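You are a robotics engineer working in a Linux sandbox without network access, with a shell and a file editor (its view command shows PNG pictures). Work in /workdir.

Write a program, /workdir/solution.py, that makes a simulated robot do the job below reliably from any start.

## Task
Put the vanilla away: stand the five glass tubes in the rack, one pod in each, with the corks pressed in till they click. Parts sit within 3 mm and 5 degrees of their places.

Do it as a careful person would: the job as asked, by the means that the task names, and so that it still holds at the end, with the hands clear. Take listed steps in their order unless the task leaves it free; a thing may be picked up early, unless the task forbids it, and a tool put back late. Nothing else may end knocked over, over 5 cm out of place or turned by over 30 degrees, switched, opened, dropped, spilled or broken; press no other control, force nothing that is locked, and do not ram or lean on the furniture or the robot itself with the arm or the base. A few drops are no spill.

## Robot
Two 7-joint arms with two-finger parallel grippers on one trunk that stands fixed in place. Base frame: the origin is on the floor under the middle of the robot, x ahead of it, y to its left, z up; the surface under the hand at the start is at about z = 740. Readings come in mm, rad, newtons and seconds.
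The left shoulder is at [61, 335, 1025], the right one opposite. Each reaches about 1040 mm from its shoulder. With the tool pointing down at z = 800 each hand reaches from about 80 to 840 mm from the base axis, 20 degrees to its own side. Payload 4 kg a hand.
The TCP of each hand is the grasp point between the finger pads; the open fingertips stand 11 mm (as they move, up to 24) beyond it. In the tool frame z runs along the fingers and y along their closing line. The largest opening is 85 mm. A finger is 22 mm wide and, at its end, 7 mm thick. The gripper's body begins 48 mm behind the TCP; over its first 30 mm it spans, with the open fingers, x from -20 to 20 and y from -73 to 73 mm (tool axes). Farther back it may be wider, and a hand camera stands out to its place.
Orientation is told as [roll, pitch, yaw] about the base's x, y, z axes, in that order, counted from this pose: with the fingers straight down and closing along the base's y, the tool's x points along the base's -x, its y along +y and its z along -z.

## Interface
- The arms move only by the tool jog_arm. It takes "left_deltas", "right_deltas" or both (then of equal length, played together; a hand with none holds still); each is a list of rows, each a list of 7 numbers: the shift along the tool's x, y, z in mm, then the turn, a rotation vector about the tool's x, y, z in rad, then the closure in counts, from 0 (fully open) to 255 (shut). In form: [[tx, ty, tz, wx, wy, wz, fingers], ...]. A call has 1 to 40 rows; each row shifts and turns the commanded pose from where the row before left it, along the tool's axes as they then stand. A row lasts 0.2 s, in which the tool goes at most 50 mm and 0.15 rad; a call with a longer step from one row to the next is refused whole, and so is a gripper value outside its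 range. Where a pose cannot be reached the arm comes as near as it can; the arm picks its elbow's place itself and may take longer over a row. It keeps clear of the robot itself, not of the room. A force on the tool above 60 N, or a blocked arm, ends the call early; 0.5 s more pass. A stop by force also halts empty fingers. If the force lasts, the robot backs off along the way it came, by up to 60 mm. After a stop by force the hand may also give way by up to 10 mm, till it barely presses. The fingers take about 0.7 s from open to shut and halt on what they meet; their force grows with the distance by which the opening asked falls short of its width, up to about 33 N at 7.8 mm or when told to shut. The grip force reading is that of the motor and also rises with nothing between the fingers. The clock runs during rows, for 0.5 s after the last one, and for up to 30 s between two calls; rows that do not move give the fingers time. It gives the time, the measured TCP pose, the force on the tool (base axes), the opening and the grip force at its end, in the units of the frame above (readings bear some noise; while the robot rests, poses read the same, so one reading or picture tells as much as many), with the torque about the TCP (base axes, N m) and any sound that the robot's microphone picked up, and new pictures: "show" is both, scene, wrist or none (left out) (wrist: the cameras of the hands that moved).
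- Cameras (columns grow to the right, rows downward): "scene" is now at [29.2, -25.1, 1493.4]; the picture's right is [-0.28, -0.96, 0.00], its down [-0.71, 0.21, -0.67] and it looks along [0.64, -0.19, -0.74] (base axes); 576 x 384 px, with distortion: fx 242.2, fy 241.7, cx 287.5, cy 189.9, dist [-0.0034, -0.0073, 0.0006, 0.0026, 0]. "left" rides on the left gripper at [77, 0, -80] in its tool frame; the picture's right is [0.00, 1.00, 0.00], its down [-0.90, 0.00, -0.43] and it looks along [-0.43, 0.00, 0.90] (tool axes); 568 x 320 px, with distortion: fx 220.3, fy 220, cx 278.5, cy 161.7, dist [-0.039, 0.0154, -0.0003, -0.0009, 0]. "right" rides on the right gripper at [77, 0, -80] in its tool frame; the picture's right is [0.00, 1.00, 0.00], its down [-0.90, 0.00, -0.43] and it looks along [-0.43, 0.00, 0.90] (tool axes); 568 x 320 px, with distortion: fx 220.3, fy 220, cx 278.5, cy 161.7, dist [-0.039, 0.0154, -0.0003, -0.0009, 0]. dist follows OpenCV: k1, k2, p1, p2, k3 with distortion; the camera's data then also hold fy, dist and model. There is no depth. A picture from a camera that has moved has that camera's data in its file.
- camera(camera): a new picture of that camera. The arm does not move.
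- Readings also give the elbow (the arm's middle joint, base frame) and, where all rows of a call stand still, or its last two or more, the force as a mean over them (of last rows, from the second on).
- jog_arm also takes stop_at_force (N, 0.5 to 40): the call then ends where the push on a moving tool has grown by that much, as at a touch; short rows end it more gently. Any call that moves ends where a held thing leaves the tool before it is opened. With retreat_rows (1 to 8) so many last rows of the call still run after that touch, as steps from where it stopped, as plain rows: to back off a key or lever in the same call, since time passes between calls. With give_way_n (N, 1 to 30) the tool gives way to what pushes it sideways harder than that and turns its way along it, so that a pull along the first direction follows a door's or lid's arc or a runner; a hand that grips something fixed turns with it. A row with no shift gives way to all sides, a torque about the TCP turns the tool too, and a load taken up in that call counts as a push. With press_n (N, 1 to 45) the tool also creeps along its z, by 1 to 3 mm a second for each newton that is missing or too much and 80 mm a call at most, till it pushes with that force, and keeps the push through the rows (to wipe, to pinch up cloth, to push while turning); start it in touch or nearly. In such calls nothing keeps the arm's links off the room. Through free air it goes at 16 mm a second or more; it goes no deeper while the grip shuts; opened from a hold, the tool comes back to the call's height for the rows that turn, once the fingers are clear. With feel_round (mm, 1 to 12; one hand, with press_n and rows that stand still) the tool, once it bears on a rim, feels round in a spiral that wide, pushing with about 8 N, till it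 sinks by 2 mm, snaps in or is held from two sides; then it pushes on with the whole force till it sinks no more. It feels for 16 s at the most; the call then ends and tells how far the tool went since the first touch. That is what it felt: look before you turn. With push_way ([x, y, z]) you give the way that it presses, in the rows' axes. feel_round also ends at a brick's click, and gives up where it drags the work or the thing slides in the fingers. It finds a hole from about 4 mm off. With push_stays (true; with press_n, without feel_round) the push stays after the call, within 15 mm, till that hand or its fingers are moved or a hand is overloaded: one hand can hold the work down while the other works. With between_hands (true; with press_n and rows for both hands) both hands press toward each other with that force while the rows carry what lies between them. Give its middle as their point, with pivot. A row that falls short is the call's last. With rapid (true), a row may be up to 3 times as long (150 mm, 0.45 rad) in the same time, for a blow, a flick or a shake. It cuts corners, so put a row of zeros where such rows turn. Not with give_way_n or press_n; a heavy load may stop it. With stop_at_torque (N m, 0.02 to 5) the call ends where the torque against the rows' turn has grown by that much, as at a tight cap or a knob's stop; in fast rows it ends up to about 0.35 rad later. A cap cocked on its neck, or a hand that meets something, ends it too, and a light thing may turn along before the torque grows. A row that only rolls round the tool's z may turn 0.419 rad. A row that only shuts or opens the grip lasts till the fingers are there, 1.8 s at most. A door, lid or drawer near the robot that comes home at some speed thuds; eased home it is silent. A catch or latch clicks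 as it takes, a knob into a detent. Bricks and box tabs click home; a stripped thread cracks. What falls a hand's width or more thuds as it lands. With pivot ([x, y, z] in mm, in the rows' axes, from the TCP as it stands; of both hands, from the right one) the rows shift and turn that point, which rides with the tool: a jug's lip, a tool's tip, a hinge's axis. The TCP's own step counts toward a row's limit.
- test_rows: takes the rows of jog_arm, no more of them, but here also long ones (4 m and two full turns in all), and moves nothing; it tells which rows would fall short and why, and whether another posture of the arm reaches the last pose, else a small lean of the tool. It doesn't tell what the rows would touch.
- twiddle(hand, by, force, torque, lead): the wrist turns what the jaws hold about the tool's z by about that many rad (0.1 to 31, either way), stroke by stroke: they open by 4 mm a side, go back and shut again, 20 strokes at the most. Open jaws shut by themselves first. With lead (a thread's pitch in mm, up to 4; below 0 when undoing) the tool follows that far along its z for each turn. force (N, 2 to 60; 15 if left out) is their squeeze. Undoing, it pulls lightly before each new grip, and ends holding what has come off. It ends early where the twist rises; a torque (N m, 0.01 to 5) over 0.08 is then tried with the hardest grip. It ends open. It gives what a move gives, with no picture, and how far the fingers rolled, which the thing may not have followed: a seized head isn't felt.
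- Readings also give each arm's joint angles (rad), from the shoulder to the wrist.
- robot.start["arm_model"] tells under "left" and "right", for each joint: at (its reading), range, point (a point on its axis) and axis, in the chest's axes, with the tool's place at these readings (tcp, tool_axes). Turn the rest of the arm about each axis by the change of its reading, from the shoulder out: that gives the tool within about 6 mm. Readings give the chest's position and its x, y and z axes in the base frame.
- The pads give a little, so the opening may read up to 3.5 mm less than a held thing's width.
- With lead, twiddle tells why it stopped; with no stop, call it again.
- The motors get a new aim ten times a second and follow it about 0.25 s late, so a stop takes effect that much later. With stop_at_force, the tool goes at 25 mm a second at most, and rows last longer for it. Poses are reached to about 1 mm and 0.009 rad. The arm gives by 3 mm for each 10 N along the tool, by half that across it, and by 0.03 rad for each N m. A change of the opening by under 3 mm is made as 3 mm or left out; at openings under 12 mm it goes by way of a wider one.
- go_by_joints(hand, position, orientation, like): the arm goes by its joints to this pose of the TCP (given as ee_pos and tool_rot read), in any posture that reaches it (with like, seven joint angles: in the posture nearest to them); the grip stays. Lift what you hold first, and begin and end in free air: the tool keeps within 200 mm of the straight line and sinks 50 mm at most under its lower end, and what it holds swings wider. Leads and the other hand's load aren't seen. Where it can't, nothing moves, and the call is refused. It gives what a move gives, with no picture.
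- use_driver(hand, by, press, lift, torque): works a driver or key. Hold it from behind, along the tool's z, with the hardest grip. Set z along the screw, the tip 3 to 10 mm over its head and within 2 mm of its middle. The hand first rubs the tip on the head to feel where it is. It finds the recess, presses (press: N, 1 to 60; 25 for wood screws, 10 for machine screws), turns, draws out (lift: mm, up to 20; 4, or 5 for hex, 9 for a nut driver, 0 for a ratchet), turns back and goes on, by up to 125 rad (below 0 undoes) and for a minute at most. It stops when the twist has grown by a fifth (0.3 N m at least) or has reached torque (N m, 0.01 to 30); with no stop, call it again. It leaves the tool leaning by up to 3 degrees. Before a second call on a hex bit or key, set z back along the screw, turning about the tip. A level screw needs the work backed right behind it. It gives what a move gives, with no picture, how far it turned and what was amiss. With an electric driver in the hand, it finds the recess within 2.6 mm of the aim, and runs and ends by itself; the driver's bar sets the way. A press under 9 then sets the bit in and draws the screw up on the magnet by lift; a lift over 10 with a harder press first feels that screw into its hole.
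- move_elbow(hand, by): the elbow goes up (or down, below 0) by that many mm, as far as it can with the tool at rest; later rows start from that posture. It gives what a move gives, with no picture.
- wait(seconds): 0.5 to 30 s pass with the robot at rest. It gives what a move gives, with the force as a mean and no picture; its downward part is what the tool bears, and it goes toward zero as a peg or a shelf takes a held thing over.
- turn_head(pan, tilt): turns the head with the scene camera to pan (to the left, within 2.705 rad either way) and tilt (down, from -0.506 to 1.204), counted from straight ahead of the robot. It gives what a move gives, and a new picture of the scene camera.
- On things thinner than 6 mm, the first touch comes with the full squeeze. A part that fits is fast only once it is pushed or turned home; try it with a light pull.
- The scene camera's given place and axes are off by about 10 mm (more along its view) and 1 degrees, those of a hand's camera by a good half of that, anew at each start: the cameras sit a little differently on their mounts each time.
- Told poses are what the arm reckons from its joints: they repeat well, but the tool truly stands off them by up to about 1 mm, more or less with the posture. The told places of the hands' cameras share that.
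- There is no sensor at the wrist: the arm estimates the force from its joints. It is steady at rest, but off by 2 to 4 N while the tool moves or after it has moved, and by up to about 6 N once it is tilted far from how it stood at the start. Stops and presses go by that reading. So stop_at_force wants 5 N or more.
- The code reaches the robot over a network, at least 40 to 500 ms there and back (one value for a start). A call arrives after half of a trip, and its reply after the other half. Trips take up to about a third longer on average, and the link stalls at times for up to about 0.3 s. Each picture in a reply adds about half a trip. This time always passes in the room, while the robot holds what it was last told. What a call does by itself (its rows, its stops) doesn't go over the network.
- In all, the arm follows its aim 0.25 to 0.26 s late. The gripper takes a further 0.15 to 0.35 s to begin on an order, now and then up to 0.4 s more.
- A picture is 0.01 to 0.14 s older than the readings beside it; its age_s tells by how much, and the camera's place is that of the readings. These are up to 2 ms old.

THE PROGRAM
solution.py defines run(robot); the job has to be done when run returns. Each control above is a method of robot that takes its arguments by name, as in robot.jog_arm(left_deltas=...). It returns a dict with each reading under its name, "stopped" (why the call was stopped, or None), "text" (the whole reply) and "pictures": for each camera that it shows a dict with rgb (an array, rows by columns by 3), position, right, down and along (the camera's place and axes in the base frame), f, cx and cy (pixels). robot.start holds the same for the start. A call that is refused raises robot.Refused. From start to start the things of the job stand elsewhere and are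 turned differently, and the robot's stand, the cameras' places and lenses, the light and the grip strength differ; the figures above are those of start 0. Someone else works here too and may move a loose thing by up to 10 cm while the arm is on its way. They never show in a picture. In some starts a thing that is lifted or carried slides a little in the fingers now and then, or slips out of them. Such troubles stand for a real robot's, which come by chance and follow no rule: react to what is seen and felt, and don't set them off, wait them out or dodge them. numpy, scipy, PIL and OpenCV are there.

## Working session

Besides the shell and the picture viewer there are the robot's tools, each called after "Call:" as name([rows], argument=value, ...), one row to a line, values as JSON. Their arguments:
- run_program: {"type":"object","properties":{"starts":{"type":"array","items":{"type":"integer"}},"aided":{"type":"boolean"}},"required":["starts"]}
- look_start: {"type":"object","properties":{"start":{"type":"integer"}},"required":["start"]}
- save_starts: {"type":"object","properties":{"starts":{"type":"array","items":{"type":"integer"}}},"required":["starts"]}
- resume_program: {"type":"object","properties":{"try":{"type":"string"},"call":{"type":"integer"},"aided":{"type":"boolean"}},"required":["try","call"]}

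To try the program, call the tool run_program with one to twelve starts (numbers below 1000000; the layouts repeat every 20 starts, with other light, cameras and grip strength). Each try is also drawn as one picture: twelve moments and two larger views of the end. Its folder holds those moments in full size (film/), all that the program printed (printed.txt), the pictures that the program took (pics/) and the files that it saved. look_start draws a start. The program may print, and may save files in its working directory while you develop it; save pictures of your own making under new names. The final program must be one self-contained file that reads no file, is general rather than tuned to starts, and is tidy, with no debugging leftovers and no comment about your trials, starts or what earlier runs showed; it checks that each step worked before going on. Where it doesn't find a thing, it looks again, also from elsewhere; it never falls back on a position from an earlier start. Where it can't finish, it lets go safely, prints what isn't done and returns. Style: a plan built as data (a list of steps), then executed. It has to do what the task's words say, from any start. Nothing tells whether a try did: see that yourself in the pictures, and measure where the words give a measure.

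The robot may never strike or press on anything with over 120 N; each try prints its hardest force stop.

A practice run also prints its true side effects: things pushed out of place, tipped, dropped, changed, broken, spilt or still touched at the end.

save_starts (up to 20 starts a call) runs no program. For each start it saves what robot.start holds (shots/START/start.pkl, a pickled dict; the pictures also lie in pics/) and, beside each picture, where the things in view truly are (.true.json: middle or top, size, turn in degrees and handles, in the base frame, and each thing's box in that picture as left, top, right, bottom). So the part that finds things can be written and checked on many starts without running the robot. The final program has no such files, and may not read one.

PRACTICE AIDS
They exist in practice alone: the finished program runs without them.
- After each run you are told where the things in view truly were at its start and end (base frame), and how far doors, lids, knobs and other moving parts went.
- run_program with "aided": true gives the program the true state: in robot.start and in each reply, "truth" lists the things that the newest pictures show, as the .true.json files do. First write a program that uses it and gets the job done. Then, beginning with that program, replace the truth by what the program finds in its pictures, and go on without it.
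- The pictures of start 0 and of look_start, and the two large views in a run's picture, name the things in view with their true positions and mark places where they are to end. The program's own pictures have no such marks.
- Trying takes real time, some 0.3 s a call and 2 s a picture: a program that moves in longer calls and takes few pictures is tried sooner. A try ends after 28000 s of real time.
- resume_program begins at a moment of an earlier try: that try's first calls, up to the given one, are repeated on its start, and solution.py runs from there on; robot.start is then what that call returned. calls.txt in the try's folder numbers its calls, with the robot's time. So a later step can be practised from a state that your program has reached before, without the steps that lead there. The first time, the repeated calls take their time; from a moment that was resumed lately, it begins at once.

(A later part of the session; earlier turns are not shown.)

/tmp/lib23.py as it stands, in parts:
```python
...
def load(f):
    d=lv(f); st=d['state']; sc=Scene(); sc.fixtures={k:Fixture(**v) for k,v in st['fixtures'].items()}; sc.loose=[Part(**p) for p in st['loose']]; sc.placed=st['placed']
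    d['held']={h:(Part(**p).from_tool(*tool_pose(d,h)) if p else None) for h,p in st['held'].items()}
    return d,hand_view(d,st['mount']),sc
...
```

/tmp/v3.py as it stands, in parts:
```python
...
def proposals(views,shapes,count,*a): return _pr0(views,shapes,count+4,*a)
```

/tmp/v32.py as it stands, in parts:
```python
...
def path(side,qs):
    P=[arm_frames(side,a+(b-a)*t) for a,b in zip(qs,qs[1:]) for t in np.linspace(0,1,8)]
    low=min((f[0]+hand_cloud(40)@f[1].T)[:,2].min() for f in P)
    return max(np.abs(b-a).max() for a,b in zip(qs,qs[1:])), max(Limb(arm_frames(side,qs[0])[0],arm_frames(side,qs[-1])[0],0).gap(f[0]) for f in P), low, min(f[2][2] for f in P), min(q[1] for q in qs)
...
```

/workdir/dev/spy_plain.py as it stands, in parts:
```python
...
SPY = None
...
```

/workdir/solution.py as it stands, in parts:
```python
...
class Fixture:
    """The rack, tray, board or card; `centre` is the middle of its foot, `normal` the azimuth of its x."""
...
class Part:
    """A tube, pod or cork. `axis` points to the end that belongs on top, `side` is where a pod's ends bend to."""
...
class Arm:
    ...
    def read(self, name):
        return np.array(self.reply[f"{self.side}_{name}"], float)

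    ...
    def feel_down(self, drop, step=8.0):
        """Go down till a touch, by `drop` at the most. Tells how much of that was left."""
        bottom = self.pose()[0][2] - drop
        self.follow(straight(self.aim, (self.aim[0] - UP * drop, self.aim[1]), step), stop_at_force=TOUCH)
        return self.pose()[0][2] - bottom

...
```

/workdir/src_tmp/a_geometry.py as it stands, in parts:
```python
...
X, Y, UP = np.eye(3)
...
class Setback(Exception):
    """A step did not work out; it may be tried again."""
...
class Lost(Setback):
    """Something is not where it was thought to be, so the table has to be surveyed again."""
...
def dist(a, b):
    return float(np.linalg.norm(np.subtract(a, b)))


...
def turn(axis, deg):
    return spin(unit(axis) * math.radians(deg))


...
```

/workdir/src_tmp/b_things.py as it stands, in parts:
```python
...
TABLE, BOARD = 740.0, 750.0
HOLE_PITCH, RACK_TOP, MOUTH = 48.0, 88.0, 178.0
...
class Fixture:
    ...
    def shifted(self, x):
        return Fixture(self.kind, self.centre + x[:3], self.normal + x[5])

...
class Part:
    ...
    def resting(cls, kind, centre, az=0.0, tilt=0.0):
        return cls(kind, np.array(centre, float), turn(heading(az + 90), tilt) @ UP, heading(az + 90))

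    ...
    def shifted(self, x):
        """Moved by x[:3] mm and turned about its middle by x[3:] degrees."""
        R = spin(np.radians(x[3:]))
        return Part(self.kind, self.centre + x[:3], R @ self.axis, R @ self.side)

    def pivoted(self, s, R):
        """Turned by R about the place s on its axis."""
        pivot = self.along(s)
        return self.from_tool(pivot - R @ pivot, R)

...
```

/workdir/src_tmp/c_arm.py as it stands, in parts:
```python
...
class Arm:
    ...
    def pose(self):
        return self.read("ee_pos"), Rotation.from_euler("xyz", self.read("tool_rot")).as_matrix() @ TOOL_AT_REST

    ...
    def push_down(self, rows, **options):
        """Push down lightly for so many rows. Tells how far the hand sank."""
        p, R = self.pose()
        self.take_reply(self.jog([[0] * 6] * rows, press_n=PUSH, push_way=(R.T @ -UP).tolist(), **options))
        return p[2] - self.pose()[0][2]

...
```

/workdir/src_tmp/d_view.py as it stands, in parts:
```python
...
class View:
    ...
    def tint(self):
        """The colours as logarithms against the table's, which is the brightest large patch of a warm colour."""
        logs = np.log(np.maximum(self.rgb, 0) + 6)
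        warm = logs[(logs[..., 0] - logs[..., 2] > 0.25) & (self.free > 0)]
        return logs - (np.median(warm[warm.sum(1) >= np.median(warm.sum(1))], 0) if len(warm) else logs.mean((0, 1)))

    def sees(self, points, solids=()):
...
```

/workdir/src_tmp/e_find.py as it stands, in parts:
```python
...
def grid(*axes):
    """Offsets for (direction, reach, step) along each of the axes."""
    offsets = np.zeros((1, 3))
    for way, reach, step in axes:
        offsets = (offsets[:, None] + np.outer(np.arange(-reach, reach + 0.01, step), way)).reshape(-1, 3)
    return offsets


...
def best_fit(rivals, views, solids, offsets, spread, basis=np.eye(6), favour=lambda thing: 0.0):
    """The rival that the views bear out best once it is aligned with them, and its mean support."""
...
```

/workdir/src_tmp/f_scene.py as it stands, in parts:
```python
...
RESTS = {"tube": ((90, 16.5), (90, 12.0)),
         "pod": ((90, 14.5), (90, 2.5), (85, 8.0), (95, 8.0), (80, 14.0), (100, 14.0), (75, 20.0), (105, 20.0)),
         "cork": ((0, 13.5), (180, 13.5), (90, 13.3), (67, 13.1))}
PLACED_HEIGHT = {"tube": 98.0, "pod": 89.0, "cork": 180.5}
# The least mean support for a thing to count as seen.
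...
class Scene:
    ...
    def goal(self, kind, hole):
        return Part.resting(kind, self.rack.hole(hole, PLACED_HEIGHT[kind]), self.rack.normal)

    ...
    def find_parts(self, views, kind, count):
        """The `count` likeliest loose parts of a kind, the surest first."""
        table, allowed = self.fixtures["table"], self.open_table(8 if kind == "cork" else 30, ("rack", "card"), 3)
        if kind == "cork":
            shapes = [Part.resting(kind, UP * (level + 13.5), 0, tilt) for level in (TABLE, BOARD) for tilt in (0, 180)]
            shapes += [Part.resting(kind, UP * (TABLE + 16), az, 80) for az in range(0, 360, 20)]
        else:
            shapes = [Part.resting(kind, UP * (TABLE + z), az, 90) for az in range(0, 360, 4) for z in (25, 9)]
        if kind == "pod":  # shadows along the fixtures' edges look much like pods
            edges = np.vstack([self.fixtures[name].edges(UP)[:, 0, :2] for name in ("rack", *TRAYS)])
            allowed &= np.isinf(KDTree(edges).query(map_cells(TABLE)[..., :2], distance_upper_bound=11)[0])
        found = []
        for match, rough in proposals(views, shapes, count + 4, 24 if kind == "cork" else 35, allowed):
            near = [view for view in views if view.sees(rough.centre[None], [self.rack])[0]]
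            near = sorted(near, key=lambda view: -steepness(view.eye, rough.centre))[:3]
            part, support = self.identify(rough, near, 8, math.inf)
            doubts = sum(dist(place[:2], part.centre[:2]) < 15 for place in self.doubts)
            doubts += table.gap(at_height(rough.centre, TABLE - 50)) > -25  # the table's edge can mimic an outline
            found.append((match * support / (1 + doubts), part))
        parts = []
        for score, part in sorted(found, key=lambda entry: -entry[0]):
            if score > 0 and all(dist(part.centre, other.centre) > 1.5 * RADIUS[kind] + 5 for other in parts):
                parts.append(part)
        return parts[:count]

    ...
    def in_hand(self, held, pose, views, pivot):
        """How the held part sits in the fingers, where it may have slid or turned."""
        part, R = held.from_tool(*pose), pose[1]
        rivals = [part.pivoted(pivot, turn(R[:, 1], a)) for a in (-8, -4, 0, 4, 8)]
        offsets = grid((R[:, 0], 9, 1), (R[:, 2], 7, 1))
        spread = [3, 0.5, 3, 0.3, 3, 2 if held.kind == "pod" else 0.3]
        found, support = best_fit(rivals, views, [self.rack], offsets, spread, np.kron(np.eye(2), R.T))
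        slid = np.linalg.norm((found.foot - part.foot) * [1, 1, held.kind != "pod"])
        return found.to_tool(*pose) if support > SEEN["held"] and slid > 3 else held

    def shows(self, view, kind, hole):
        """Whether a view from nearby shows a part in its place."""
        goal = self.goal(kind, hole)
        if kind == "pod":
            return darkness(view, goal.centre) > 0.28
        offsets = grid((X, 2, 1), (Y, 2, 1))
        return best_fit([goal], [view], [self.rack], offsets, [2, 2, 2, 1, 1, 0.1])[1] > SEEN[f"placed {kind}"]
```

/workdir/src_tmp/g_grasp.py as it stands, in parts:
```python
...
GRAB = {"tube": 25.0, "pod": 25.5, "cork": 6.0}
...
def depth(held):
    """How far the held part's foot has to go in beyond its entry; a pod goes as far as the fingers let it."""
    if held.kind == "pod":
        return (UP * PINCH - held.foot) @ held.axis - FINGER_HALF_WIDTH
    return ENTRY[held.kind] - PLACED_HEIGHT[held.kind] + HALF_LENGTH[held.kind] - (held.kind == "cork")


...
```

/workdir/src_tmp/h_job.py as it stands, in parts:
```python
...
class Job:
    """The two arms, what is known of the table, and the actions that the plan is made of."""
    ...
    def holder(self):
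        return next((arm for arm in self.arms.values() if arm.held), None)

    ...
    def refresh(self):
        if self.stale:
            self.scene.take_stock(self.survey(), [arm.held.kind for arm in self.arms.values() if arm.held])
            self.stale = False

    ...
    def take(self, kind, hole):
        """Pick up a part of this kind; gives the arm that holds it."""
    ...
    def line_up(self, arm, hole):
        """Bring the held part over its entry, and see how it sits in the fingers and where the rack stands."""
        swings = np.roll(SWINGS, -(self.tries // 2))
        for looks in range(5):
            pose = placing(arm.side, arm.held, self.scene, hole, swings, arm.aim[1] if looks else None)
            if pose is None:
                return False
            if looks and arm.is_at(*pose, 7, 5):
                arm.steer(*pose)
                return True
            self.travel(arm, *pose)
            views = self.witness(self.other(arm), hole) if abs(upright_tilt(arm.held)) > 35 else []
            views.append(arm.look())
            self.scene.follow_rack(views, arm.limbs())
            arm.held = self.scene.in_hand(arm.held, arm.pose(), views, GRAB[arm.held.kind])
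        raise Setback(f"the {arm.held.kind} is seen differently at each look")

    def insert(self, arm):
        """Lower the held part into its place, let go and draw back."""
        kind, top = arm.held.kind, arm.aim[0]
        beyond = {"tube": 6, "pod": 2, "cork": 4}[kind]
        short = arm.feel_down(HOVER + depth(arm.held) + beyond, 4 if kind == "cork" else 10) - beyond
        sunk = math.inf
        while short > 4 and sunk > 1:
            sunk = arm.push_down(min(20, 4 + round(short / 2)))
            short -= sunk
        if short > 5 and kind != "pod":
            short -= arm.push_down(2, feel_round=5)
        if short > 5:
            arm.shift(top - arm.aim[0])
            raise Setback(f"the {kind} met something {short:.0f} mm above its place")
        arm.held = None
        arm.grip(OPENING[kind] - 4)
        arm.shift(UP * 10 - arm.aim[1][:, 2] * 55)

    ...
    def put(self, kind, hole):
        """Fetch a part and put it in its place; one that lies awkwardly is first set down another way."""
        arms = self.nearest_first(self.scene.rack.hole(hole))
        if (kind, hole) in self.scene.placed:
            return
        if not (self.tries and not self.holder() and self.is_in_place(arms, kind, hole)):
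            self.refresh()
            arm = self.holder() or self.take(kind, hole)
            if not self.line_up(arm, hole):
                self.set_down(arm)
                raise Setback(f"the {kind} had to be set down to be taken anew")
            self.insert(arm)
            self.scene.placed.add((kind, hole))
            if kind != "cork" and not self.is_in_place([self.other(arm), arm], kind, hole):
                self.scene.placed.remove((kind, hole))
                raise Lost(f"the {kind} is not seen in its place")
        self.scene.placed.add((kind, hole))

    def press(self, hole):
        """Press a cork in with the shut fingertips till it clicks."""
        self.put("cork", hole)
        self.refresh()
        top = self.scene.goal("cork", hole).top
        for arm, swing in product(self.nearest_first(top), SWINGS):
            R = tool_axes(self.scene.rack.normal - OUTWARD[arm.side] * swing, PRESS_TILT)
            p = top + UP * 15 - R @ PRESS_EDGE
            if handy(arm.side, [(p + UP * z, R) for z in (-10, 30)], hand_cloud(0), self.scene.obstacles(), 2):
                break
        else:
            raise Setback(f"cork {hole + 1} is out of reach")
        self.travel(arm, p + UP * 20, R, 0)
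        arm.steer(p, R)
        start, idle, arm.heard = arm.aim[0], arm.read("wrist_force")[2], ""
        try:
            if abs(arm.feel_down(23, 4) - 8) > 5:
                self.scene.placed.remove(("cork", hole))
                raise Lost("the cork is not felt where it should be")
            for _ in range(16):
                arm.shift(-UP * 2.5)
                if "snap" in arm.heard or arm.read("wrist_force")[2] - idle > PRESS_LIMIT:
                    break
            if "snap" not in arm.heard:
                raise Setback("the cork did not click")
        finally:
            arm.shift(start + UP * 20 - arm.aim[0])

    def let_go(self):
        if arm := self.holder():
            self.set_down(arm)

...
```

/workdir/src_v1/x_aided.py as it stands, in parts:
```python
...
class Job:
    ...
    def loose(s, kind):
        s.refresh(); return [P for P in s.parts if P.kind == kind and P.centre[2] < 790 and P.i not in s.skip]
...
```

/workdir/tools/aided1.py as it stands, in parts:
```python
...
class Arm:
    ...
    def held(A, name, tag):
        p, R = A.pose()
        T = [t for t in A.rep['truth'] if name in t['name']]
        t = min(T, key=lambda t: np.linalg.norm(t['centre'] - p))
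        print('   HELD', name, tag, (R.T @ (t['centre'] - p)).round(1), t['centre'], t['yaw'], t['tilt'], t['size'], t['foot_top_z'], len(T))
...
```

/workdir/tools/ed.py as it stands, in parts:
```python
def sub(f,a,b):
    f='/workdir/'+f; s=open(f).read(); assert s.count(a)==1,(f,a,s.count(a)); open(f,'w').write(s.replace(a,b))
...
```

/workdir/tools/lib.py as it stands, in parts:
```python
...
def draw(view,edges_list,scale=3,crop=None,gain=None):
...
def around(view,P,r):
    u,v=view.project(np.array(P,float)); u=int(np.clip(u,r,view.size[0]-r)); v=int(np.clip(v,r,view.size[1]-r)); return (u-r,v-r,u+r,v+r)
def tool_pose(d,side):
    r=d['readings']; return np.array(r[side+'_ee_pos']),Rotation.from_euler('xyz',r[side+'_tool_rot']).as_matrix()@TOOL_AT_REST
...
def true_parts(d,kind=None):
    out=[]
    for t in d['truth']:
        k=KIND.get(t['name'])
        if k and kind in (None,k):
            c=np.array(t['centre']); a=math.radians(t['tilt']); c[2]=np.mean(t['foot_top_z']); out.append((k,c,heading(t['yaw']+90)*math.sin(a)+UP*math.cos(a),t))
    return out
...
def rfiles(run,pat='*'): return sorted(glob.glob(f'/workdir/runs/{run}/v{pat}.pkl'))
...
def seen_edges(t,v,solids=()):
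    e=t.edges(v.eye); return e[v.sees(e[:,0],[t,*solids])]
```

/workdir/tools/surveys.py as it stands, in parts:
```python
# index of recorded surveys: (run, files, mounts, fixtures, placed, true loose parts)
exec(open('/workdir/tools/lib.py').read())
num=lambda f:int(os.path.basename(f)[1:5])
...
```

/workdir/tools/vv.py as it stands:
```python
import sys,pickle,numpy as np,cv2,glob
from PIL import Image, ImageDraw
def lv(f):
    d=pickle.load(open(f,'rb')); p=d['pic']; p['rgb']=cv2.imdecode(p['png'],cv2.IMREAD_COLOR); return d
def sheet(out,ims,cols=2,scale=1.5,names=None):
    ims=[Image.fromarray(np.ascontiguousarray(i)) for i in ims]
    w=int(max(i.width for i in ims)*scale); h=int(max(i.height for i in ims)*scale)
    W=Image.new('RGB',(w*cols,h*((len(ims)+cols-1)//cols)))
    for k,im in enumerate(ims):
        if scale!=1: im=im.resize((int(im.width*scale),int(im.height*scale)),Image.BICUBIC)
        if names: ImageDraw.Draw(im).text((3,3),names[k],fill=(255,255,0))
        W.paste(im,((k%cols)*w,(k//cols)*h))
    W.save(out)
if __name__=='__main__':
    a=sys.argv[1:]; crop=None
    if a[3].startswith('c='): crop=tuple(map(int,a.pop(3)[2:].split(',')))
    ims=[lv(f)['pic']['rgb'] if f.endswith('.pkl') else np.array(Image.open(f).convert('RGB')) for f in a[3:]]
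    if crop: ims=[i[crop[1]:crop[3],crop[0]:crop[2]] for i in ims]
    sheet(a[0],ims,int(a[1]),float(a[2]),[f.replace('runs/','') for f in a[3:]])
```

```bash
cd /workdir && rm -rf src_tmp && cat > tools/mkresume.py <<'E'
# mkresume.py run leftpkl rightpkl code: dev build that starts from a recorded state
import sys,pickle,glob,os,numpy as np
run,n,code=sys.argv[1],int(sys.argv[2]),sys.argv[3]
F=[f for f in sorted(glob.glob(f'/workdir/runs/{run}/v*.pkl')) if int(os.path.basename(f)[1:5])<=n]
M={}
for f in F[::-1]:
    d=pickle.load(open(f,'rb')); M.setdefault(d['cam'],d['state']['mount'].tolist())
    if len(M)==2: break
st=pickle.load(open(F[-1],'rb'))['state']
src=''.join(open(f).read() for f in sorted(glob.glob('/workdir/src/[a-w]_*.py')))+open('/workdir/dev/spy_plain.py').read()
fx={k:(v['centre'].tolist(),float(v['normal'])) for k,v in st['fixtures'].items()}
lo=[(p['kind'],p['centre'].tolist(),p['axis'].tolist(),p['side'].tolist()) for p in st['loose']]
src+=f'''
def _run(robot):
    job=Job(robot); job.stale=False; SPY.job=job
    for s,m in {M}.items(): job.arms[s].mount=np.array(m); job.arms[s].opening=float(job.arms[s].read('width'))
    job.scene.fixtures={{k:Fixture(k,np.array(c),n) for k,(c,n) in {fx}.items()}}
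    job.scene.loose=[Part(k,*map(np.array,r)) for k,*r in {lo}]
    job.scene.placed={st['placed']}
'''+''.join('    '+l+'\n' for l in code.split('\n'))
open('/workdir/solution.py','w').write(src)
E
python - <<'E'
import sys; sys.path.insert(0,'/workdir/tools')
from ed import *
sub('src/h_job.py','if abs(arm.feel_down(23, 4) - 8) > 5:','if arm.feel_down(23, 4) < 3:')
E
python tools/mkresume.py 027_start0 817 "job.scene.placed.add(('cork',0))
attempt(robot,job,Step('press',Job.press,(0,)))
job.is_in_place(list(job.arms.values())[::-1],'cork',0)"
```

```text
(no output)
```

Call:
resume_program(try="027_start0", call=817, aided=true)

```text
start 0: the program ran to its end; ended at 1525 s after 141 calls; force stops 0; side effects: none; picture: runs/028_start0/film.png
truly, at the start (base frame, mm): tube rack middle [603.0, -55.0, 784.0], turned -84.0 degrees; glass tube middle [656.0, 382.0, 766.0], turned -97.0 degrees; whole vanilla pod middle [652.0, -252.0, 764.0], turned -91.0 degrees; glass tube middle [649.0, 326.0, 766.0], turned -97.0 degrees; whole vanilla pod middle [651.0, -300.0, 764.0], turned -91.0 degrees; glass tube middle [642.0, 271.0, 766.0], turned -97.0 degrees; whole vanilla pod middle [651.0, -348.0, 764.0], turned -91.0 degrees; glass tube middle [634.0, 215.0, 766.0], turned -97.0 degrees; whole vanilla pod middle [651.0, -396.0, 764.0], turned -91.0 degrees; glass tube middle [627.0, 160.0, 766.0], turned -97.0 degrees; whole vanilla pod middle [650.0, -444.0, 764.0], turned -91.0 degrees; cork stopper middle [472.0, -213.0, 753.0], turned -22.0 degrees; cork stopper middle [427.0, -360.0, 753.0], turned 18.0 degrees; cork stopper middle [653.0, -523.0, 753.0], turned 52.0 degrees; cork stopper middle [482.0, -162.0, 753.0], turned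 -1.0 degrees; cork stopper middle [448.0, -276.0, 753.0], turned 121.0 degrees
truly, at the end (base frame, mm): tube rack middle [603.0, -55.0, 784.0], turned -84.0 degrees; glass tube middle [604.0, -55.0, 838.0], turned -130.0 degrees; whole vanilla pod middle [596.0, 43.0, 829.0], turned -42.0 degrees; glass tube middle [599.0, -7.0, 838.0], turned -130.0 degrees; whole vanilla pod middle [603.0, -7.0, 829.0], turned -42.0 degrees; glass tube middle [593.0, 41.0, 838.0], turned -129.0 degrees; whole vanilla pod middle [608.0, -54.0, 829.0], turned -42.0 degrees; glass tube middle [614.0, -150.0, 838.0], turned -138.0 degrees; whole vanilla pod middle [616.0, -150.0, 829.0], turned 48.0 degrees; glass tube middle [609.0, -103.0, 838.0], turned -131.0 degrees; whole vanilla pod middle [608.0, -107.0, 829.0], turned -44.0 degrees; cork stopper middle [614.0, -150.0, 920.0], turned -83.0 degrees; cork stopper middle [427.0, -360.0, 753.0], turned 18.0 degrees; cork stopper middle [653.0, -523.0, 753.0], turned 52.0 degrees; cork stopper middle [482.0, -162.0, 753.0], turned -1.0 degrees; cork stopper middle [448.0, -276.0, 753.0], turned 121.0 degrees
   heard thud at call 20 press press
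   [call 20] press: the cork did not click
   [call 24] press: the cork is not felt where it should be
calls 141 time 1524.9 cpu 27
```

```bash
cd /workdir && head -34 runs/028_start0/log.txt | cut -c1-190 | sed -E 's/\[[-0-9., ]*\] *(HEARD|stopped|$)/ \1/'; grep -E "STOCK cork|FIT shows|TROUBLE" runs/028_start0/log.txt
```

```text
STEP press cpu 1
  1 1320.6 jog r press 1 [613.2, -151.1, 994.9] w 0.0 F [-0.6, 0.9, 3.8]  
  2 1321.6 jog r press 2 [613.3, -150.6, 974.5] w 0.0 F [-0.2, -0.7, 3.6]  
  3 1323.2 jog r press 6 [614.2, -150.6, 968.3] w 0.0 F [1.2, -0.3, 2.8]  stopped in row 5 (right hand): the force on the tool changed 
FEEL press  drop 23.0 left 16.8
  4 1324.0 jog r press 1 [613.7, -150.1, 968.1] w 0.0 F [1.4, -0.1, 7.4]  
  5 1324.7 jog r press 1 [614.0, -150.4, 968.0] w 0.0 F [1.4, -0.3, 9.8]  
  6 1325.5 jog r press 1 [613.9, -150.1, 967.9] w 0.0 F [1.4, -0.5, 13.1]  
  7 1326.3 jog r press 1 [614.5, -149.4, 967.6] w 0.0 F [1.5, -0.4, 17.7]  
  8 1327.0 jog r press 1 [614.8, -149.4, 967.5] w 0.0 F [1.4, -0.5, 20.6]  
  9 1327.8 jog r press 1 [614.8, -149.0, 967.3] w 0.0 F [1.0, -0.2, 25.2]  
  10 1328.6 jog r press 1 [616.0, -148.2, 967.3] w 0.0 F [1.2, -0.5, 27.7]  
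  11 1329.3 jog r press 1 [613.3, -150.1, 948.5] w 0.0 F [1.0, 1.1, 4.0]  
  12 1330.1 jog r press 1 [614.0, -150.0, 946.6] w 0.0 F [1.7, 1.1, 5.4]  
  13 1330.9 jog r press 1 [614.3, -149.7, 946.3] w 0.0 F [2.4, 1.4, 8.6]  
  14 1331.7 jog r press 1 [614.9, -149.4, 946.1] w 0.0 F [3.1, 1.5, 11.1]  
  15 1332.4 jog r press 1 [615.7, -148.9, 945.6] w 0.0 F [3.6, 2.2, 14.5]  
  16 1333.2 jog r press 1 [615.8, -148.7, 945.4] w 0.0 F [2.7, 1.4, 19.1]  
  17 1334.0 jog r press 1 [615.9, -148.4, 945.2] w 0.0 F [2.2, 1.1, 21.8]  
  18 1334.8 jog r press 1 [616.2, -148.2, 945.1] w 0.0 F [2.2, 1.4, 24.8]  
  19 1335.5 jog r press 1 [616.6, -147.4, 944.8] w 0.0 F [2.2, 1.5, 26.9]  
  20 1336.5 jog r press 2 [611.0, -153.8, 979.7] w 0.0 F [-0.4, -0.7, 3.0]  HEARD thud
TROUBLE Setback the cork did not click
  21 1337.3 jog r press 1 [613.4, -150.5, 995.6] w 0.0 F [-1.5, 0.3, 3.0]  
  22 1338.3 jog r press 2 [612.5, -151.1, 974.7] w 0.0 F [-0.9, 0.3, 3.6]  
  23 1340.1 jog r press 6 [612.9, -150.4, 952.1] w 0.0 F [-1.5, 0.1, 3.2]  
FEEL press  drop 23.0 left 0.4
  24 1341.1 jog r press 2 [612.5, -150.9, 996.0] w 0.0 F [0.6, 0.7, 2.3]  
TROUBLE Lost the cork is not felt where it should be
  25 1345.5 jog r witness 16 [627.9, -296.3, 994.8] w 9.9 F [-1.7, -0.5, 3.4]  
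  26 1347.4 jog r ease 3 [627.4, -296.5, 1109.6] w 9.9 F [-1.6, 0.0, 4.4]  
  27 1350.3 go_ r ease 0 [628.3, -295.8, 1109.8] w 9.9 F [-1.2, -0.1, 3.7]  
  28 1352.4 go_ r ease 0 [628.4, -296.0, 1109.7] w 9.9 F [-0.9, -0.8, 4.1]  
  29 1353.6 jog r ease 3 [627.6, -296.1, 995.0] w 9.9 F [-1.2, 0.9, 4.2]  
TROUBLE Setback the cork did not click
TROUBLE Lost the cork is not felt where it should be
FIT shows cork 0.05 [ 612.5 -152.6  920.9] tilt 0 err [130.5   9.4 167.4] 0.1deg foot [130.5   9.3 167.4] (tilt 0)
STOCK cork [ 530.  -275.2  763.2] 0
STOCK cork [ 448.8 -276.1  753.2] 0
STOCK cork [ 654.  -523.2  753.5] 0
STOCK cork [ 427.6 -360.2  753.8] 0
STOCK cork [ 482.9 -161.6  753.3] 0
FIT shows cork 0.36 [ 614. -151.  920.] tilt 0 err [ 0.  -1.   0.5] 0.0deg foot [-0.  -1.   0.5] (tilt 0)
```

```bash
cd /workdir && cat > /tmp/q5.py <<'E'
exec(open('/workdir/tools/lib.py').read())
ims=[]
for run in sorted(os.listdir('/workdir/runs')):
    if run[:3] not in ('012','015','022','025','026','027'): continue
    F=rfiles(run)
    for a,b in zip(F,F[1:]):
        if '_witness_' in a and '_lineup_' in b:
            st=lv(b)['state']
            if not any(h and h['kind']=='cork' for h in st['held'].values()): continue
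            d1,v1,_=load(a); d2,v2,sc=load(b); side=d2['cam']; held=d2['held'][side]; pose=tool_pose(d2,side); R=pose[1]
            T=min(true_parts(d2,'cork'),key=lambda P:dist(P[1],held.centre))
            s=f'{run} {os.path.basename(b)[1:5]} prior {(held.centre-T[1]).round(1)}'
            for off in (np.zeros(3),R[:,2]*5,-R[:,2]*5):
                part=held.shifted(np.r_[off,0,0,0])
                rivals=[part.pivoted(6,turn(R[:,1],x)) for x in (-8,-4,0,4,8)]
                f,sup=best_fit(rivals,[v1,v2],[sc.rack],grid((R[:,0],9,1),(R[:,2],7,1)),[3,.5,3,.3,3,.3],np.kron(np.eye(2),R.T))
                s+=f' | {sup:.2f} {(f.centre-T[1]).round(0)}'
            print(s); ims.append(draw(v1,[(seen_edges(held,v1),(255,0,0))],3,around(v1,held.centre,45)))
cv2.imwrite('/workdir/out/a.png',np.hstack(ims[:6])[...,::-1])
E
python /tmp/q5.py
```

```text
012_start43 0563 prior [-0.3 -0.3  0. ] | 0.24 [ 0. -0.  0.] | 0.24 [ 0. -0.  0.] | 0.24 [ 0. -0.  0.]
012_start44 0568 prior [-1.1  0.4  1. ] | 0.23 [-1.  0.  1.] | 0.23 [-1.  0.  1.] | 0.23 [-1.  0.  1.]
012_start57 0771 prior [-0.6  0.2  0.2] | 0.18 [-2.  0. -0.] | 0.18 [-2.  0. -0.] | 0.18 [-2.  0. -0.]
012_start59 0655 prior [ 0.1  0.  -0.6] | 0.24 [ 2.  0. -9.] | 0.24 [ 2.  0. -9.] | 0.24 [ 0.  0. -2.]
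015_start61 0480 prior [-0.3  1.3  0.3] | 0.15 [-4.  1.  0.] | 0.20 [14.  3.  2.] | 0.15 [-4.  1.  0.]
015_start61 0730 prior [-1.7  0.5  0.2] | 0.21 [ 1.  1. -6.] | 0.21 [ 1.  1. -6.] | 0.20 [-3.  1.  4.]
015_start61 0742 prior [-0.9  0.9 -0. ] | 0.25 [-1.  1.  1.] | 0.25 [0. 1. 0.] | 0.25 [0. 1. 0.]
015_start61 0753 prior [-1.7  1.1 -0.3] | 0.17 [-2.  1. -0.] | 0.17 [-2.  1. -0.] | 0.17 [-2.  1. -0.]
015_start64 0545 prior [-0.4 -0.2 -1. ] | 0.14 [ 3. -0.  1.] | 0.14 [ 3. -0.  1.] | 0.14 [ 2. -0.  1.]
015_start71 0499 prior [-0.  -0.4 -1.4] | 0.24 [ 1. -0. -6.] | 0.24 [ 1. -0. -6.] | 0.24 [ 1. -0. -6.]
015_start73 0570 prior [ 0.5 -0.3 -1. ] | 0.20 [ 2. -0. -5.] | 0.20 [ 2. -0. -5.] | 0.19 [ 2. -0. -4.]
015_start77 0563 prior [0.6 0.5 2. ] | 0.19 [-1.  0.  1.] | 0.19 [-1.  0.  1.] | 0.19 [-1.  0.  1.]
015_start79 0538 prior [0.6 0.5 0.9] | 0.18 [-5. -0. -0.] | 0.18 [16.  2.  2.] | 0.18 [-5. -0. -0.]
022_start84 0598 prior [ 0.3 -0.2 -0. ] | 0.15 [ 3. -1.  1.] | 0.15 [16. -2.  1.] | 0.15 [ 2. -1.  1.]
022_start97 0506 prior [-1.1  1.3 -0.4] | 0.22 [-2.  1.  4.] | 0.23 [-2.  1.  3.] | 0.23 [-2.  1.  3.]
022_start99 0611 prior [-0.1 -0.3 -0. ] | 0.22 [ 0. -0. -1.] | 0.22 [-0. -0. -1.] | 0.22 [ 0. -0. -1.]
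025_start13 1102 prior [-1.1  0.4 -0.1] | 0.19 [-0.  0. -4.] | 0.19 [-0.  0. -4.] | 0.19 [-0.  0. -4.]
025_start13 1163 prior [-1.2  0.6  0.1] | 0.21 [-1.  1. -1.] | 0.21 [-1.  1. -1.] | 0.21 [-1.  1. -1.]
025_start17 2999 prior [ 1.1  0.6 -1. ] | 0.30 [ 0. -0.  1.] | 0.30 [ 0. -0.  1.] | 0.30 [ 0. -0.  1.]
025_start4 1009 prior [0.6 0.2 0.9] | 0.18 [2. 0. 1.] | 0.18 [2. 0. 1.] | 0.17 [2. 0. 1.]
025_start9 1770 prior [-0.3 -0.6 -0.3] | 0.11 [ 7. -0.  2.] | 0.11 [ 7. -0.  2.] | 0.12 [-12.  -0.  -2.]
027_start10 0723 prior [-1.   0.   0.2] | 0.13 [-1.  0. -1.] | 0.13 [-1.  0. -1.] | 0.13 [-1.  0. -1.]
027_start16 0797 prior [0.3 2.6 1. ] | 0.28 [1. 1. 1.] | 0.28 [1. 1. 1.] | 0.28 [1. 1. 1.]
027_start19 0786 prior [ 0.4  0.4 -0.5] | 0.21 [ 3.  0. -8.] | 0.21 [ 3.  0. -8.] | 0.22 [-7. -0. 12.]
027_start19 0884 prior [ 0.1 -0.4  0.7] | 0.22 [-3. -0. -0.] | 0.22 [-3. -0. -0.] | 0.22 [-4. -0. -0.]
027_start3 0797 prior [ 0.8 -0.5 -0.3] | 0.22 [ 2. -1.  0.] | 0.22 [ 2. -1.  0.] | 0.22 [ 2. -1.  0.]
027_start5 0820 prior [-0.9  0.7 -0.4] | 0.23 [-3.  1.  2.] | 0.23 [-3.  1.  2.] | 0.23 [-3.  1.  2.]
```

View /workdir/out/a.png

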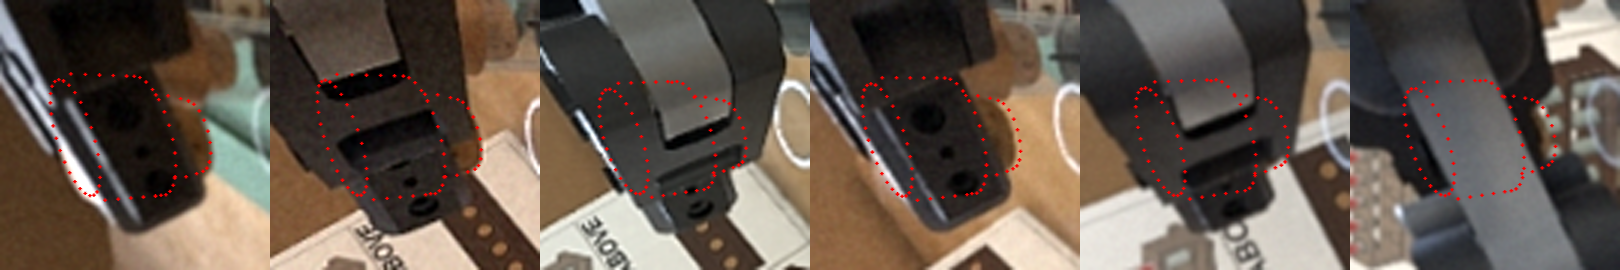

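```bash
cd /workdir && python - <<'E'
import sys; sys.path.insert(0,'/workdir/tools')
from ed import *
sub('src/d_view.py','''        return logs - (np.median(warm[warm.sum(1) >= np.median(warm.sum(1))], 0) if len(warm) else logs.mean((0, 1)))
''','''        logs -= np.median(warm[warm.sum(1) >= np.median(warm.sum(1))], 0) if len(warm) else logs.mean((0, 1))
        for c in (1, 0):  # where bright wood has run out of range in green or red, the next colour stands in
            clipped = (self.rgb[..., c] > 245) & (self.rgb[..., 2] < 215)
            logs[clipped, c] = logs[clipped, c:c + 2].max(1)
        return logs
''')
sub('src/f_scene.py','''PLACED_HEIGHT =''','''ASKEW_ON_TUBE = ((0, 13.5), (15, 5.0), (30, 7.0), (45, 8.0))
PLACED_HEIGHT =''')
sub('src/f_scene.py','''        for match, rough in proposals(views, shapes, count + 4, 24 if kind == "cork" else 35, allowed):''',
'''        spacing = 24 if kind == "cork" else 35
        for match, rough in proposals(views, shapes, count + 5 + len(self.doubts), spacing, allowed):''')
sub('src/f_scene.py','''        if kind == "cork":
            ways = [(az, *rest) for rest in RESTS[kind] for az in (range(0, 360, 20) if rest[0] % 180 else (0,))]
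            offsets, spread = grid((X, reach, 1.5), (Y, reach, 1.5)), [3, 3, 1, 0.1, 0.1, 8]
''','''        if kind == "cork":
            rests, slack = RESTS[kind], 0.1
            if rough.centre[2] > TABLE + MOUTH:
                level, rests, slack = TABLE + MOUTH, ASKEW_ON_TUBE, 5
            ways = [(az, *rest) for rest in rests for az in (range(0, 360, 20) if rest[0] % 180 else (0,))]
            offsets, spread = grid((X, reach, 1.5), (Y, reach, 1.5)), [3, 3, 1, slack, slack, 8]
''')
sub('src/f_scene.py','''        """How the held part sits in the fingers, where it may have slid or turned."""''','''        """How a held tube or pod sits in the fingers, where it may have slid or turned."""''')
sub('src/f_scene.py','''        goal = self.goal(kind, hole)
        if kind == "pod":''','''        goal = self.goal(kind, hole)
        if any(part.kind == kind and dist(part.centre, goal.centre) < 15 for part in self.loose):
            return False
        if kind == "pod":''')
sub('src/h_job.py','''            arm.held = self.scene.in_hand(arm.held, arm.pose(), views, GRAB[arm.held.kind])
''','''            if arm.held.kind != "cork":  # the fingers hide too much of a cork, so that goes by feel alone
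                arm.held = self.scene.in_hand(arm.held, arm.pose(), views, GRAB[arm.held.kind])
''')
sub('src/h_job.py','''        if short > 5 and kind != "pod":
            short -= arm.push_down(2, feel_round=5)
        if short > 5:
''','''        if 5 < short < depth(arm.held) + 8 and kind != "pod":
            short -= arm.push_down(2, feel_round=5)
        if short > (6.5 if kind == "cork" else 5):
''')
sub('src/h_job.py','''            self.refresh()
            arm = self.holder() or self.take(kind, hole)
''','''            self.refresh()
            if kind == "cork" and self.tries % 2 == 0:  # one that keeps failing may have slid in the fingers
                self.let_go()
            arm = self.holder() or self.take(kind, hole)
''')
sub('src/h_job.py','''            if arm.feel_down(23, 4) < 3:
                self.scene.placed.remove(("cork", hole))
                raise Lost("the cork is not felt where it should be")
''','''            excess = arm.feel_down(23, 4) - 8
            if abs(excess) > 4:
                self.scene.placed.remove(("cork", hole))
                if excess < 0:
                    raise Lost("the cork is not felt on its tube")
                self.scene.loose.insert(0, Part.resting("cork", top - UP * 7))
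                raise Setback("the cork sits askew and has to be taken anew")
''')
E
grep -h "FEEL insert cork" -A3 runs/02[2567]*/log.txt runs/015*/log.txt | grep -E "left (1[0-9]|[6-9])|PUSH" | awk '{printf "%s ", ($1=="PUSH"? "P"$3":"$5 : "\n"$NF)}' | sort -n | tr '\n' ';'
python tools/mkresume.py 027_start0 817 "job.scene.placed.add(('cork',0))
attempt(robot,job,Step('press',Job.press,(0,)))
job.is_in_place(list(job.arms.values())[::-1],'cork',0)"; sed -i 's/^tagged(Arm, .push_down., after=lambda arm, r, rows:/&/' dev/spy_plain.py
```

```text
;6.0 ;6.0 ;6.0 ;7.1 P19:0.4 P20:0.6 P19:0.9 ;12.2 P8:10.4 ;12.4 P8:0.3 ;12.8 P8:0.3 ;12.9 P8:0.1 ;13.3 P9:0.2 ;13.4 P9:0.3 ;13.7 P9:0.4 ;13.7 P9:10.5 ;13.9 P9:0.1 ;13.9 P9:0.2 ;13.9 P9:0.3 ;13.9 P9:0.6 ;13.9 P9:10.0 ;14.0 P9:0.2 ;14.1 P9:0.1 ;14.1 P9:0.1 ;14.1 P9:0.2 ;14.2 P9:0.2 ;14.3 P9:0.0 ;14.4 P9:0.1 ;14.6 P9:0.0 ;14.6 P9:0.1 ;14.6 P9:0.1 ;
```

Call:
resume_program(try="027_start0", call=817, aided=true)

```text
start 0: the program ran to its end; ended at 1905 s after 477 calls; force stops 0; side effects: vanilla cork is still touched; picture: runs/029_start0/film.png
truly, at the start (base frame, mm): tube rack middle [603.0, -55.0, 784.0], turned -84.0 degrees; glass tube middle [656.0, 382.0, 766.0], turned -97.0 degrees; whole vanilla pod middle [652.0, -252.0, 764.0], turned -91.0 degrees; glass tube middle [649.0, 326.0, 766.0], turned -97.0 degrees; whole vanilla pod middle [651.0, -300.0, 764.0], turned -91.0 degrees; glass tube middle [642.0, 271.0, 766.0], turned -97.0 degrees; whole vanilla pod middle [651.0, -348.0, 764.0], turned -91.0 degrees; glass tube middle [634.0, 215.0, 766.0], turned -97.0 degrees; whole vanilla pod middle [651.0, -396.0, 764.0], turned -91.0 degrees; glass tube middle [627.0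, 160.0, 766.0], turned -97.0 degrees; whole vanilla pod middle [650.0, -444.0, 764.0], turned -91.0 degrees; cork stopper middle [472.0, -213.0, 753.0], turned -22.0 degrees; cork stopper middle [427.0, -360.0, 753.0], turned 18.0 degrees; cork stopper middle [653.0, -523.0, 753.0], turned 52.0 degrees; cork stopper middle [482.0, -162.0, 753.0], turned -1.0 degrees; cork stopper middle [448.0, -276.0, 753.0], turned 121.0 degrees
truly, at the end (base frame, mm): tube rack middle [603.0, -55.0, 784.0], turned -84.0 degrees; glass tube middle [604.0, -55.0, 838.0], turned -129.0 degrees; whole vanilla pod middle [597.0, 38.0, 829.0], turned -39.0 degrees; glass tube middle [599.0, -7.0, 838.0], turned -128.0 degrees; whole vanilla pod middle [600.0, -12.0, 829.0], turned -39.0 degrees; glass tube middle [593.0, 41.0, 838.0], turned -129.0 degrees; whole vanilla pod middle [608.0, -59.0, 829.0], turned -38.0 degrees; glass tube middle [613.0, -152.0, 838.0], turned -138.0 degrees; whole vanilla pod middle [612.0, -149.0, 829.0], turned 51.0 degrees; glass tube middle [609.0, -103.0, 838.0], turned -130.0 degrees; whole vanilla pod middle [610.0, -108.0, 829.0], turned -41.0 degrees; cork stopper middle [612.0, -152.0, 921.0], turned 44.0 degrees; cork stopper middle [617.0, -326.0, 956.0], turned 168.0 degrees; cork stopper middle [621.0, -562.0, 753.0], turned 52.0 degrees; cork stopper middle [482.0, -162.0, 753.0], turned -1.0 degrees; cork stopper middle [740.0, -68.0, 754.0], turned 105.0 degrees
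   [call 4] press: the cork sits askew and has to be taken anew
   [call 30] press: the cork is seen differently at each look
   heard thud at call 128 press insert
   [call 133] press: the cork is not felt on its tube
   [call 203] press: the cork has been moved
   [call 282] press: the cork met something 26 mm above its place
   [call 381] press: the right arm does not reach its pose with the elbow up
   [call 395] press: the right arm does not reach its pose with the elbow up
   [call 414] press: the right arm does not reach its pose with the elbow up
calls 477 time 1904.9 cpu 86
```

```bash
cd /workdir && awk '{print} /^  134 /{exit}' runs/029_start0/log.txt | grep -v -E "FIT find| survey |STOCK (table|tray|card|board)|check_rack|FIT check| ease " | sed -E 's/ F \[[^]]*\] \[[^]]*\]//' | cut -c1-170
```

```text
STEP press cpu 0
  1 1320.6 jog r press 1 [613.3, -151.3, 994.3] w 0.0  
  2 1321.6 jog r press 2 [613.2, -150.3, 974.7] w 0.0  
  3 1323.1 jog r press 6 [613.2, -150.2, 968.4] w 0.0 stopped in row 5 (right hand): the force on the tool changed 
FEEL press  drop 23.0 left 16.7
  4 1323.8 jog r press 1 [613.0, -151.3, 995.0] w 0.0  
TROUBLE Setback the cork sits askew and has to be taken anew
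  5 1326.9 jog r witness 12 [553.5, -283.4, 971.6] w 9.9  
  10 1335.0 jog r witness 1 [553.6, -283.8, 971.7] w 9.9  
  11 PIC witness right
  12 1339.9 jog r take 18 [594.0, -285.6, 1040.7] w 38.9  
  17 1346.0 jog r take 1 [594.2, -285.6, 1040.6] w 38.9  
  18 PIC take right
FIT look_again cork 0.52 [ 611.6 -153.4  925.1] tilt 34 err [-0.4  0.6  0.1] 62.8deg foot [-1.4 14.6 -0.1] (tilt 35)
  19 1350.7 jog r take 15 [611.4, -153.8, 1013.7] w 38.9  
  20 1351.5 jog r take 1 [611.1, -153.4, 1013.7] w 38.9  
  21 PIC take right
FIT look_again cork 0.48 [ 612.4 -154.1  926.1] tilt 37 err [ 0.4 -0.1  1.1] 64.1deg foot [ 0.6 14.2  1.4] (tilt 35)
  22 1353.9 jog r take 3 [610.6, -156.9, 1015.8] w 38.9  
  23 1354.7 jog r take 1 [610.7, -157.1, 1015.5] w 38.9  
  24 PIC take right
FIT look_again cork 0.45 [ 612.  -154.1  926.3] tilt 36 err [ 0.  -0.1  1.3] 64.1deg foot [-0.6 14.2  1.3] (tilt 35)
  25 1357.0 jog r take 3 [611.7, -155.2, 1015.3] w 38.9  
  26 1357.8 jog r take 1 [611.5, -154.8, 1015.3] w 38.9  
  27 PIC take right
FIT look_again cork 0.48 [ 612.2 -154.1  926.1] tilt 37 err [ 0.2 -0.1  1.1] 63.9deg foot [ 0.2 14.2  1.3] (tilt 35)
  28 1360.0 jog r take 2 [612.2, -155.0, 1014.8] w 38.9  
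  29 1360.8 jog r take 1 [612.2, -155.1, 1014.8] w 38.9  
  30 PIC take right
TROUBLE Lost the cork is seen differently at each look
  31 1369.0 jog r witness 36 [628.1, -297.1, 1014.0] w 9.9  
  32 1369.8 jog r witness 1 [628.6, -296.5, 972.1] w 9.9  
  33 1370.6 jog r witness 1 [628.3, -296.7, 971.9] w 9.9  
  34 PIC witness right
REFUSED go_by_joints it found no way there; nothing moved {'hand': 'right', 'position': [413.7896537200608, -329.94772419507996, 1110.041606204122], 'orientation': [0.391
REFUSED go_by_joints it found no way there; nothing moved {'hand': 'right', 'position': [413.7896537200608, -329.94772419507996, 1117.041606204122], 'orientation': [0.391
REFUSED go_by_joints it found no way there; nothing moved {'hand': 'right', 'position': [413.7896537200608, -329.94772419507996, 1124.041606204122], 'orientation': [0.391
REFUSED go_by_joints it found no way there; nothing moved {'hand': 'right', 'position': [413.7896537200608, -329.94772419507996, 1131.041606204122], 'orientation': [0.391
REFUSED go_by_joints it found no way there; nothing moved {'hand': 'right', 'position': [413.7896537200608, -329.94772419507996, 1138.041606204122], 'orientation': [0.391
STOCK rack [604.1 -55.2 740. ] 6.3
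STOCK cork [ 448.7 -275.9  753.6] 0
STOCK cork [ 653.7 -523.1  753.6] 0
STOCK cork [ 427.8 -360.   754. ] 0
STOCK cork [ 483.  -161.6  753.5] 0
STOCK cork [ 414.  -609.9  752.9] 0
  102 1475.0 jog r take 9 [429.4, -140.7, 867.0] w 39.3  
  103 1475.8 jog r take 1 [429.2, -141.0, 867.1] w 39.3  
  104 PIC take right
FIT look_again cork 0.29 [ 447.7 -276.1  753.5] tilt 0 err [-0.3 -0.1 -0. ] 0.0deg foot [-0.3 -0.1 -0. ] (tilt 0)
  105 1477.8 jog r take 4 [444.5, -276.5, 842.5] w 39.3  
  106 1478.5 jog r take 1 [444.6, -276.0, 842.9] w 39.3  
  107 PIC take right
FIT look_again cork 0.26 [ 448.  -275.6  754.1] tilt 0 err [0.  0.4 0.6] 0.0deg foot [0.  0.4 0.6] (tilt 0)
  108 1480.8 jog r closeon 4 [445.1, -276.0, 801.6] w 39.3  
  109 1482.5 jog r closeon 4 [444.2, -275.6, 773.1] w 39.3  
FEEL closeon  drop 28.0 left -0.5
  110 1483.5 jog r closeon 2 [444.6, -275.8, 773.5] w 39.3  
  111 1484.3 jog r closeon 1 [444.5, -275.8, 773.5] w 39.3  
  112 PIC closeon right
  113 1485.6 jog r closeon 1 [444.5, -275.8, 773.4] w 26.4  
  114 1486.6 jog r closeon 2 [444.7, -276.2, 823.7] w 26.4  
  115 1490.1 jog r lineup 13 [612.7, -153.6, 983.7] w 26.4  
  116 1490.9 jog r lineup 1 [613.2, -153.3, 975.9] w 26.4  
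  117 1491.6 jog r lineup 1 [613.1, -153.4, 975.9] w 26.4  
  118 PIC lineup right
FIT follow_rack rack 0.48 [603.6 -55.1 740. ]  err [ 0.6 -0.1] 0.1
RACK err [ 0.9 -0.2] 0.2
  119 1492.8 jog r lineup 2 [612.7, -153.5, 975.8] w 26.4  
  120 1493.8 jog r lineup 2 [612.9, -153.4, 975.6] w 26.4  
  121 1494.7 jog r lineup 2 [613.2, -153.7, 975.5] w 26.4  
  122 1495.7 jog r lineup 2 [612.6, -153.4, 973.9] w 26.4  
  123 1497.2 jog r insert 9 [614.3, -150.4, 967.4] w 26.4 stopped in row 5 (right hand): the force on the tool changed 
FEEL insert cork drop 36.0 left 29.5
  124 1501.2 jog r insert 17 [614.6, -149.7, 960.6] w 26.4  
PUSH cork 17 sank 6.8
  125 1504.4 jog r insert 13 [615.6, -148.1, 957.2] w 26.4  
PUSH cork 13 sank 3.4
  126 1507.4 jog r insert 12 [615.4, -147.4, 956.2] w 26.4  
PUSH cork 12 sank 1.0
  127 1511.8 jog r insert 2 [618.9, -139.9, 946.7] w 26.4 stopped in row 2 (right hand): it sank and bears again, or i 
PUSH cork 2 sank 9.5
  128 1513.0 jog r insert 1 [618.9, -139.9, 946.6] w 34.6  HEARD thud
  129 1514.1 jog r insert 3 [613.0, -149.4, 1010.2] w 34.6  
  130 1515.3 jog r press 3 [613.7, -150.7, 994.6] w 0.0  
  131 1516.3 jog r press 2 [614.2, -151.0, 974.4] w 0.0  
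  132 1518.1 jog r press 6 [615.2, -148.5, 954.5] w 0.0  
FEEL press  drop 23.0 left 3.1
  133 1519.1 jog r press 2 [613.7, -153.4, 991.7] w 0.0  
TROUBLE Lost the cork is not felt on its tube
  134 1522.3 jog r witness 13 [590.0, -293.5, 991.8] w 9.9  
```

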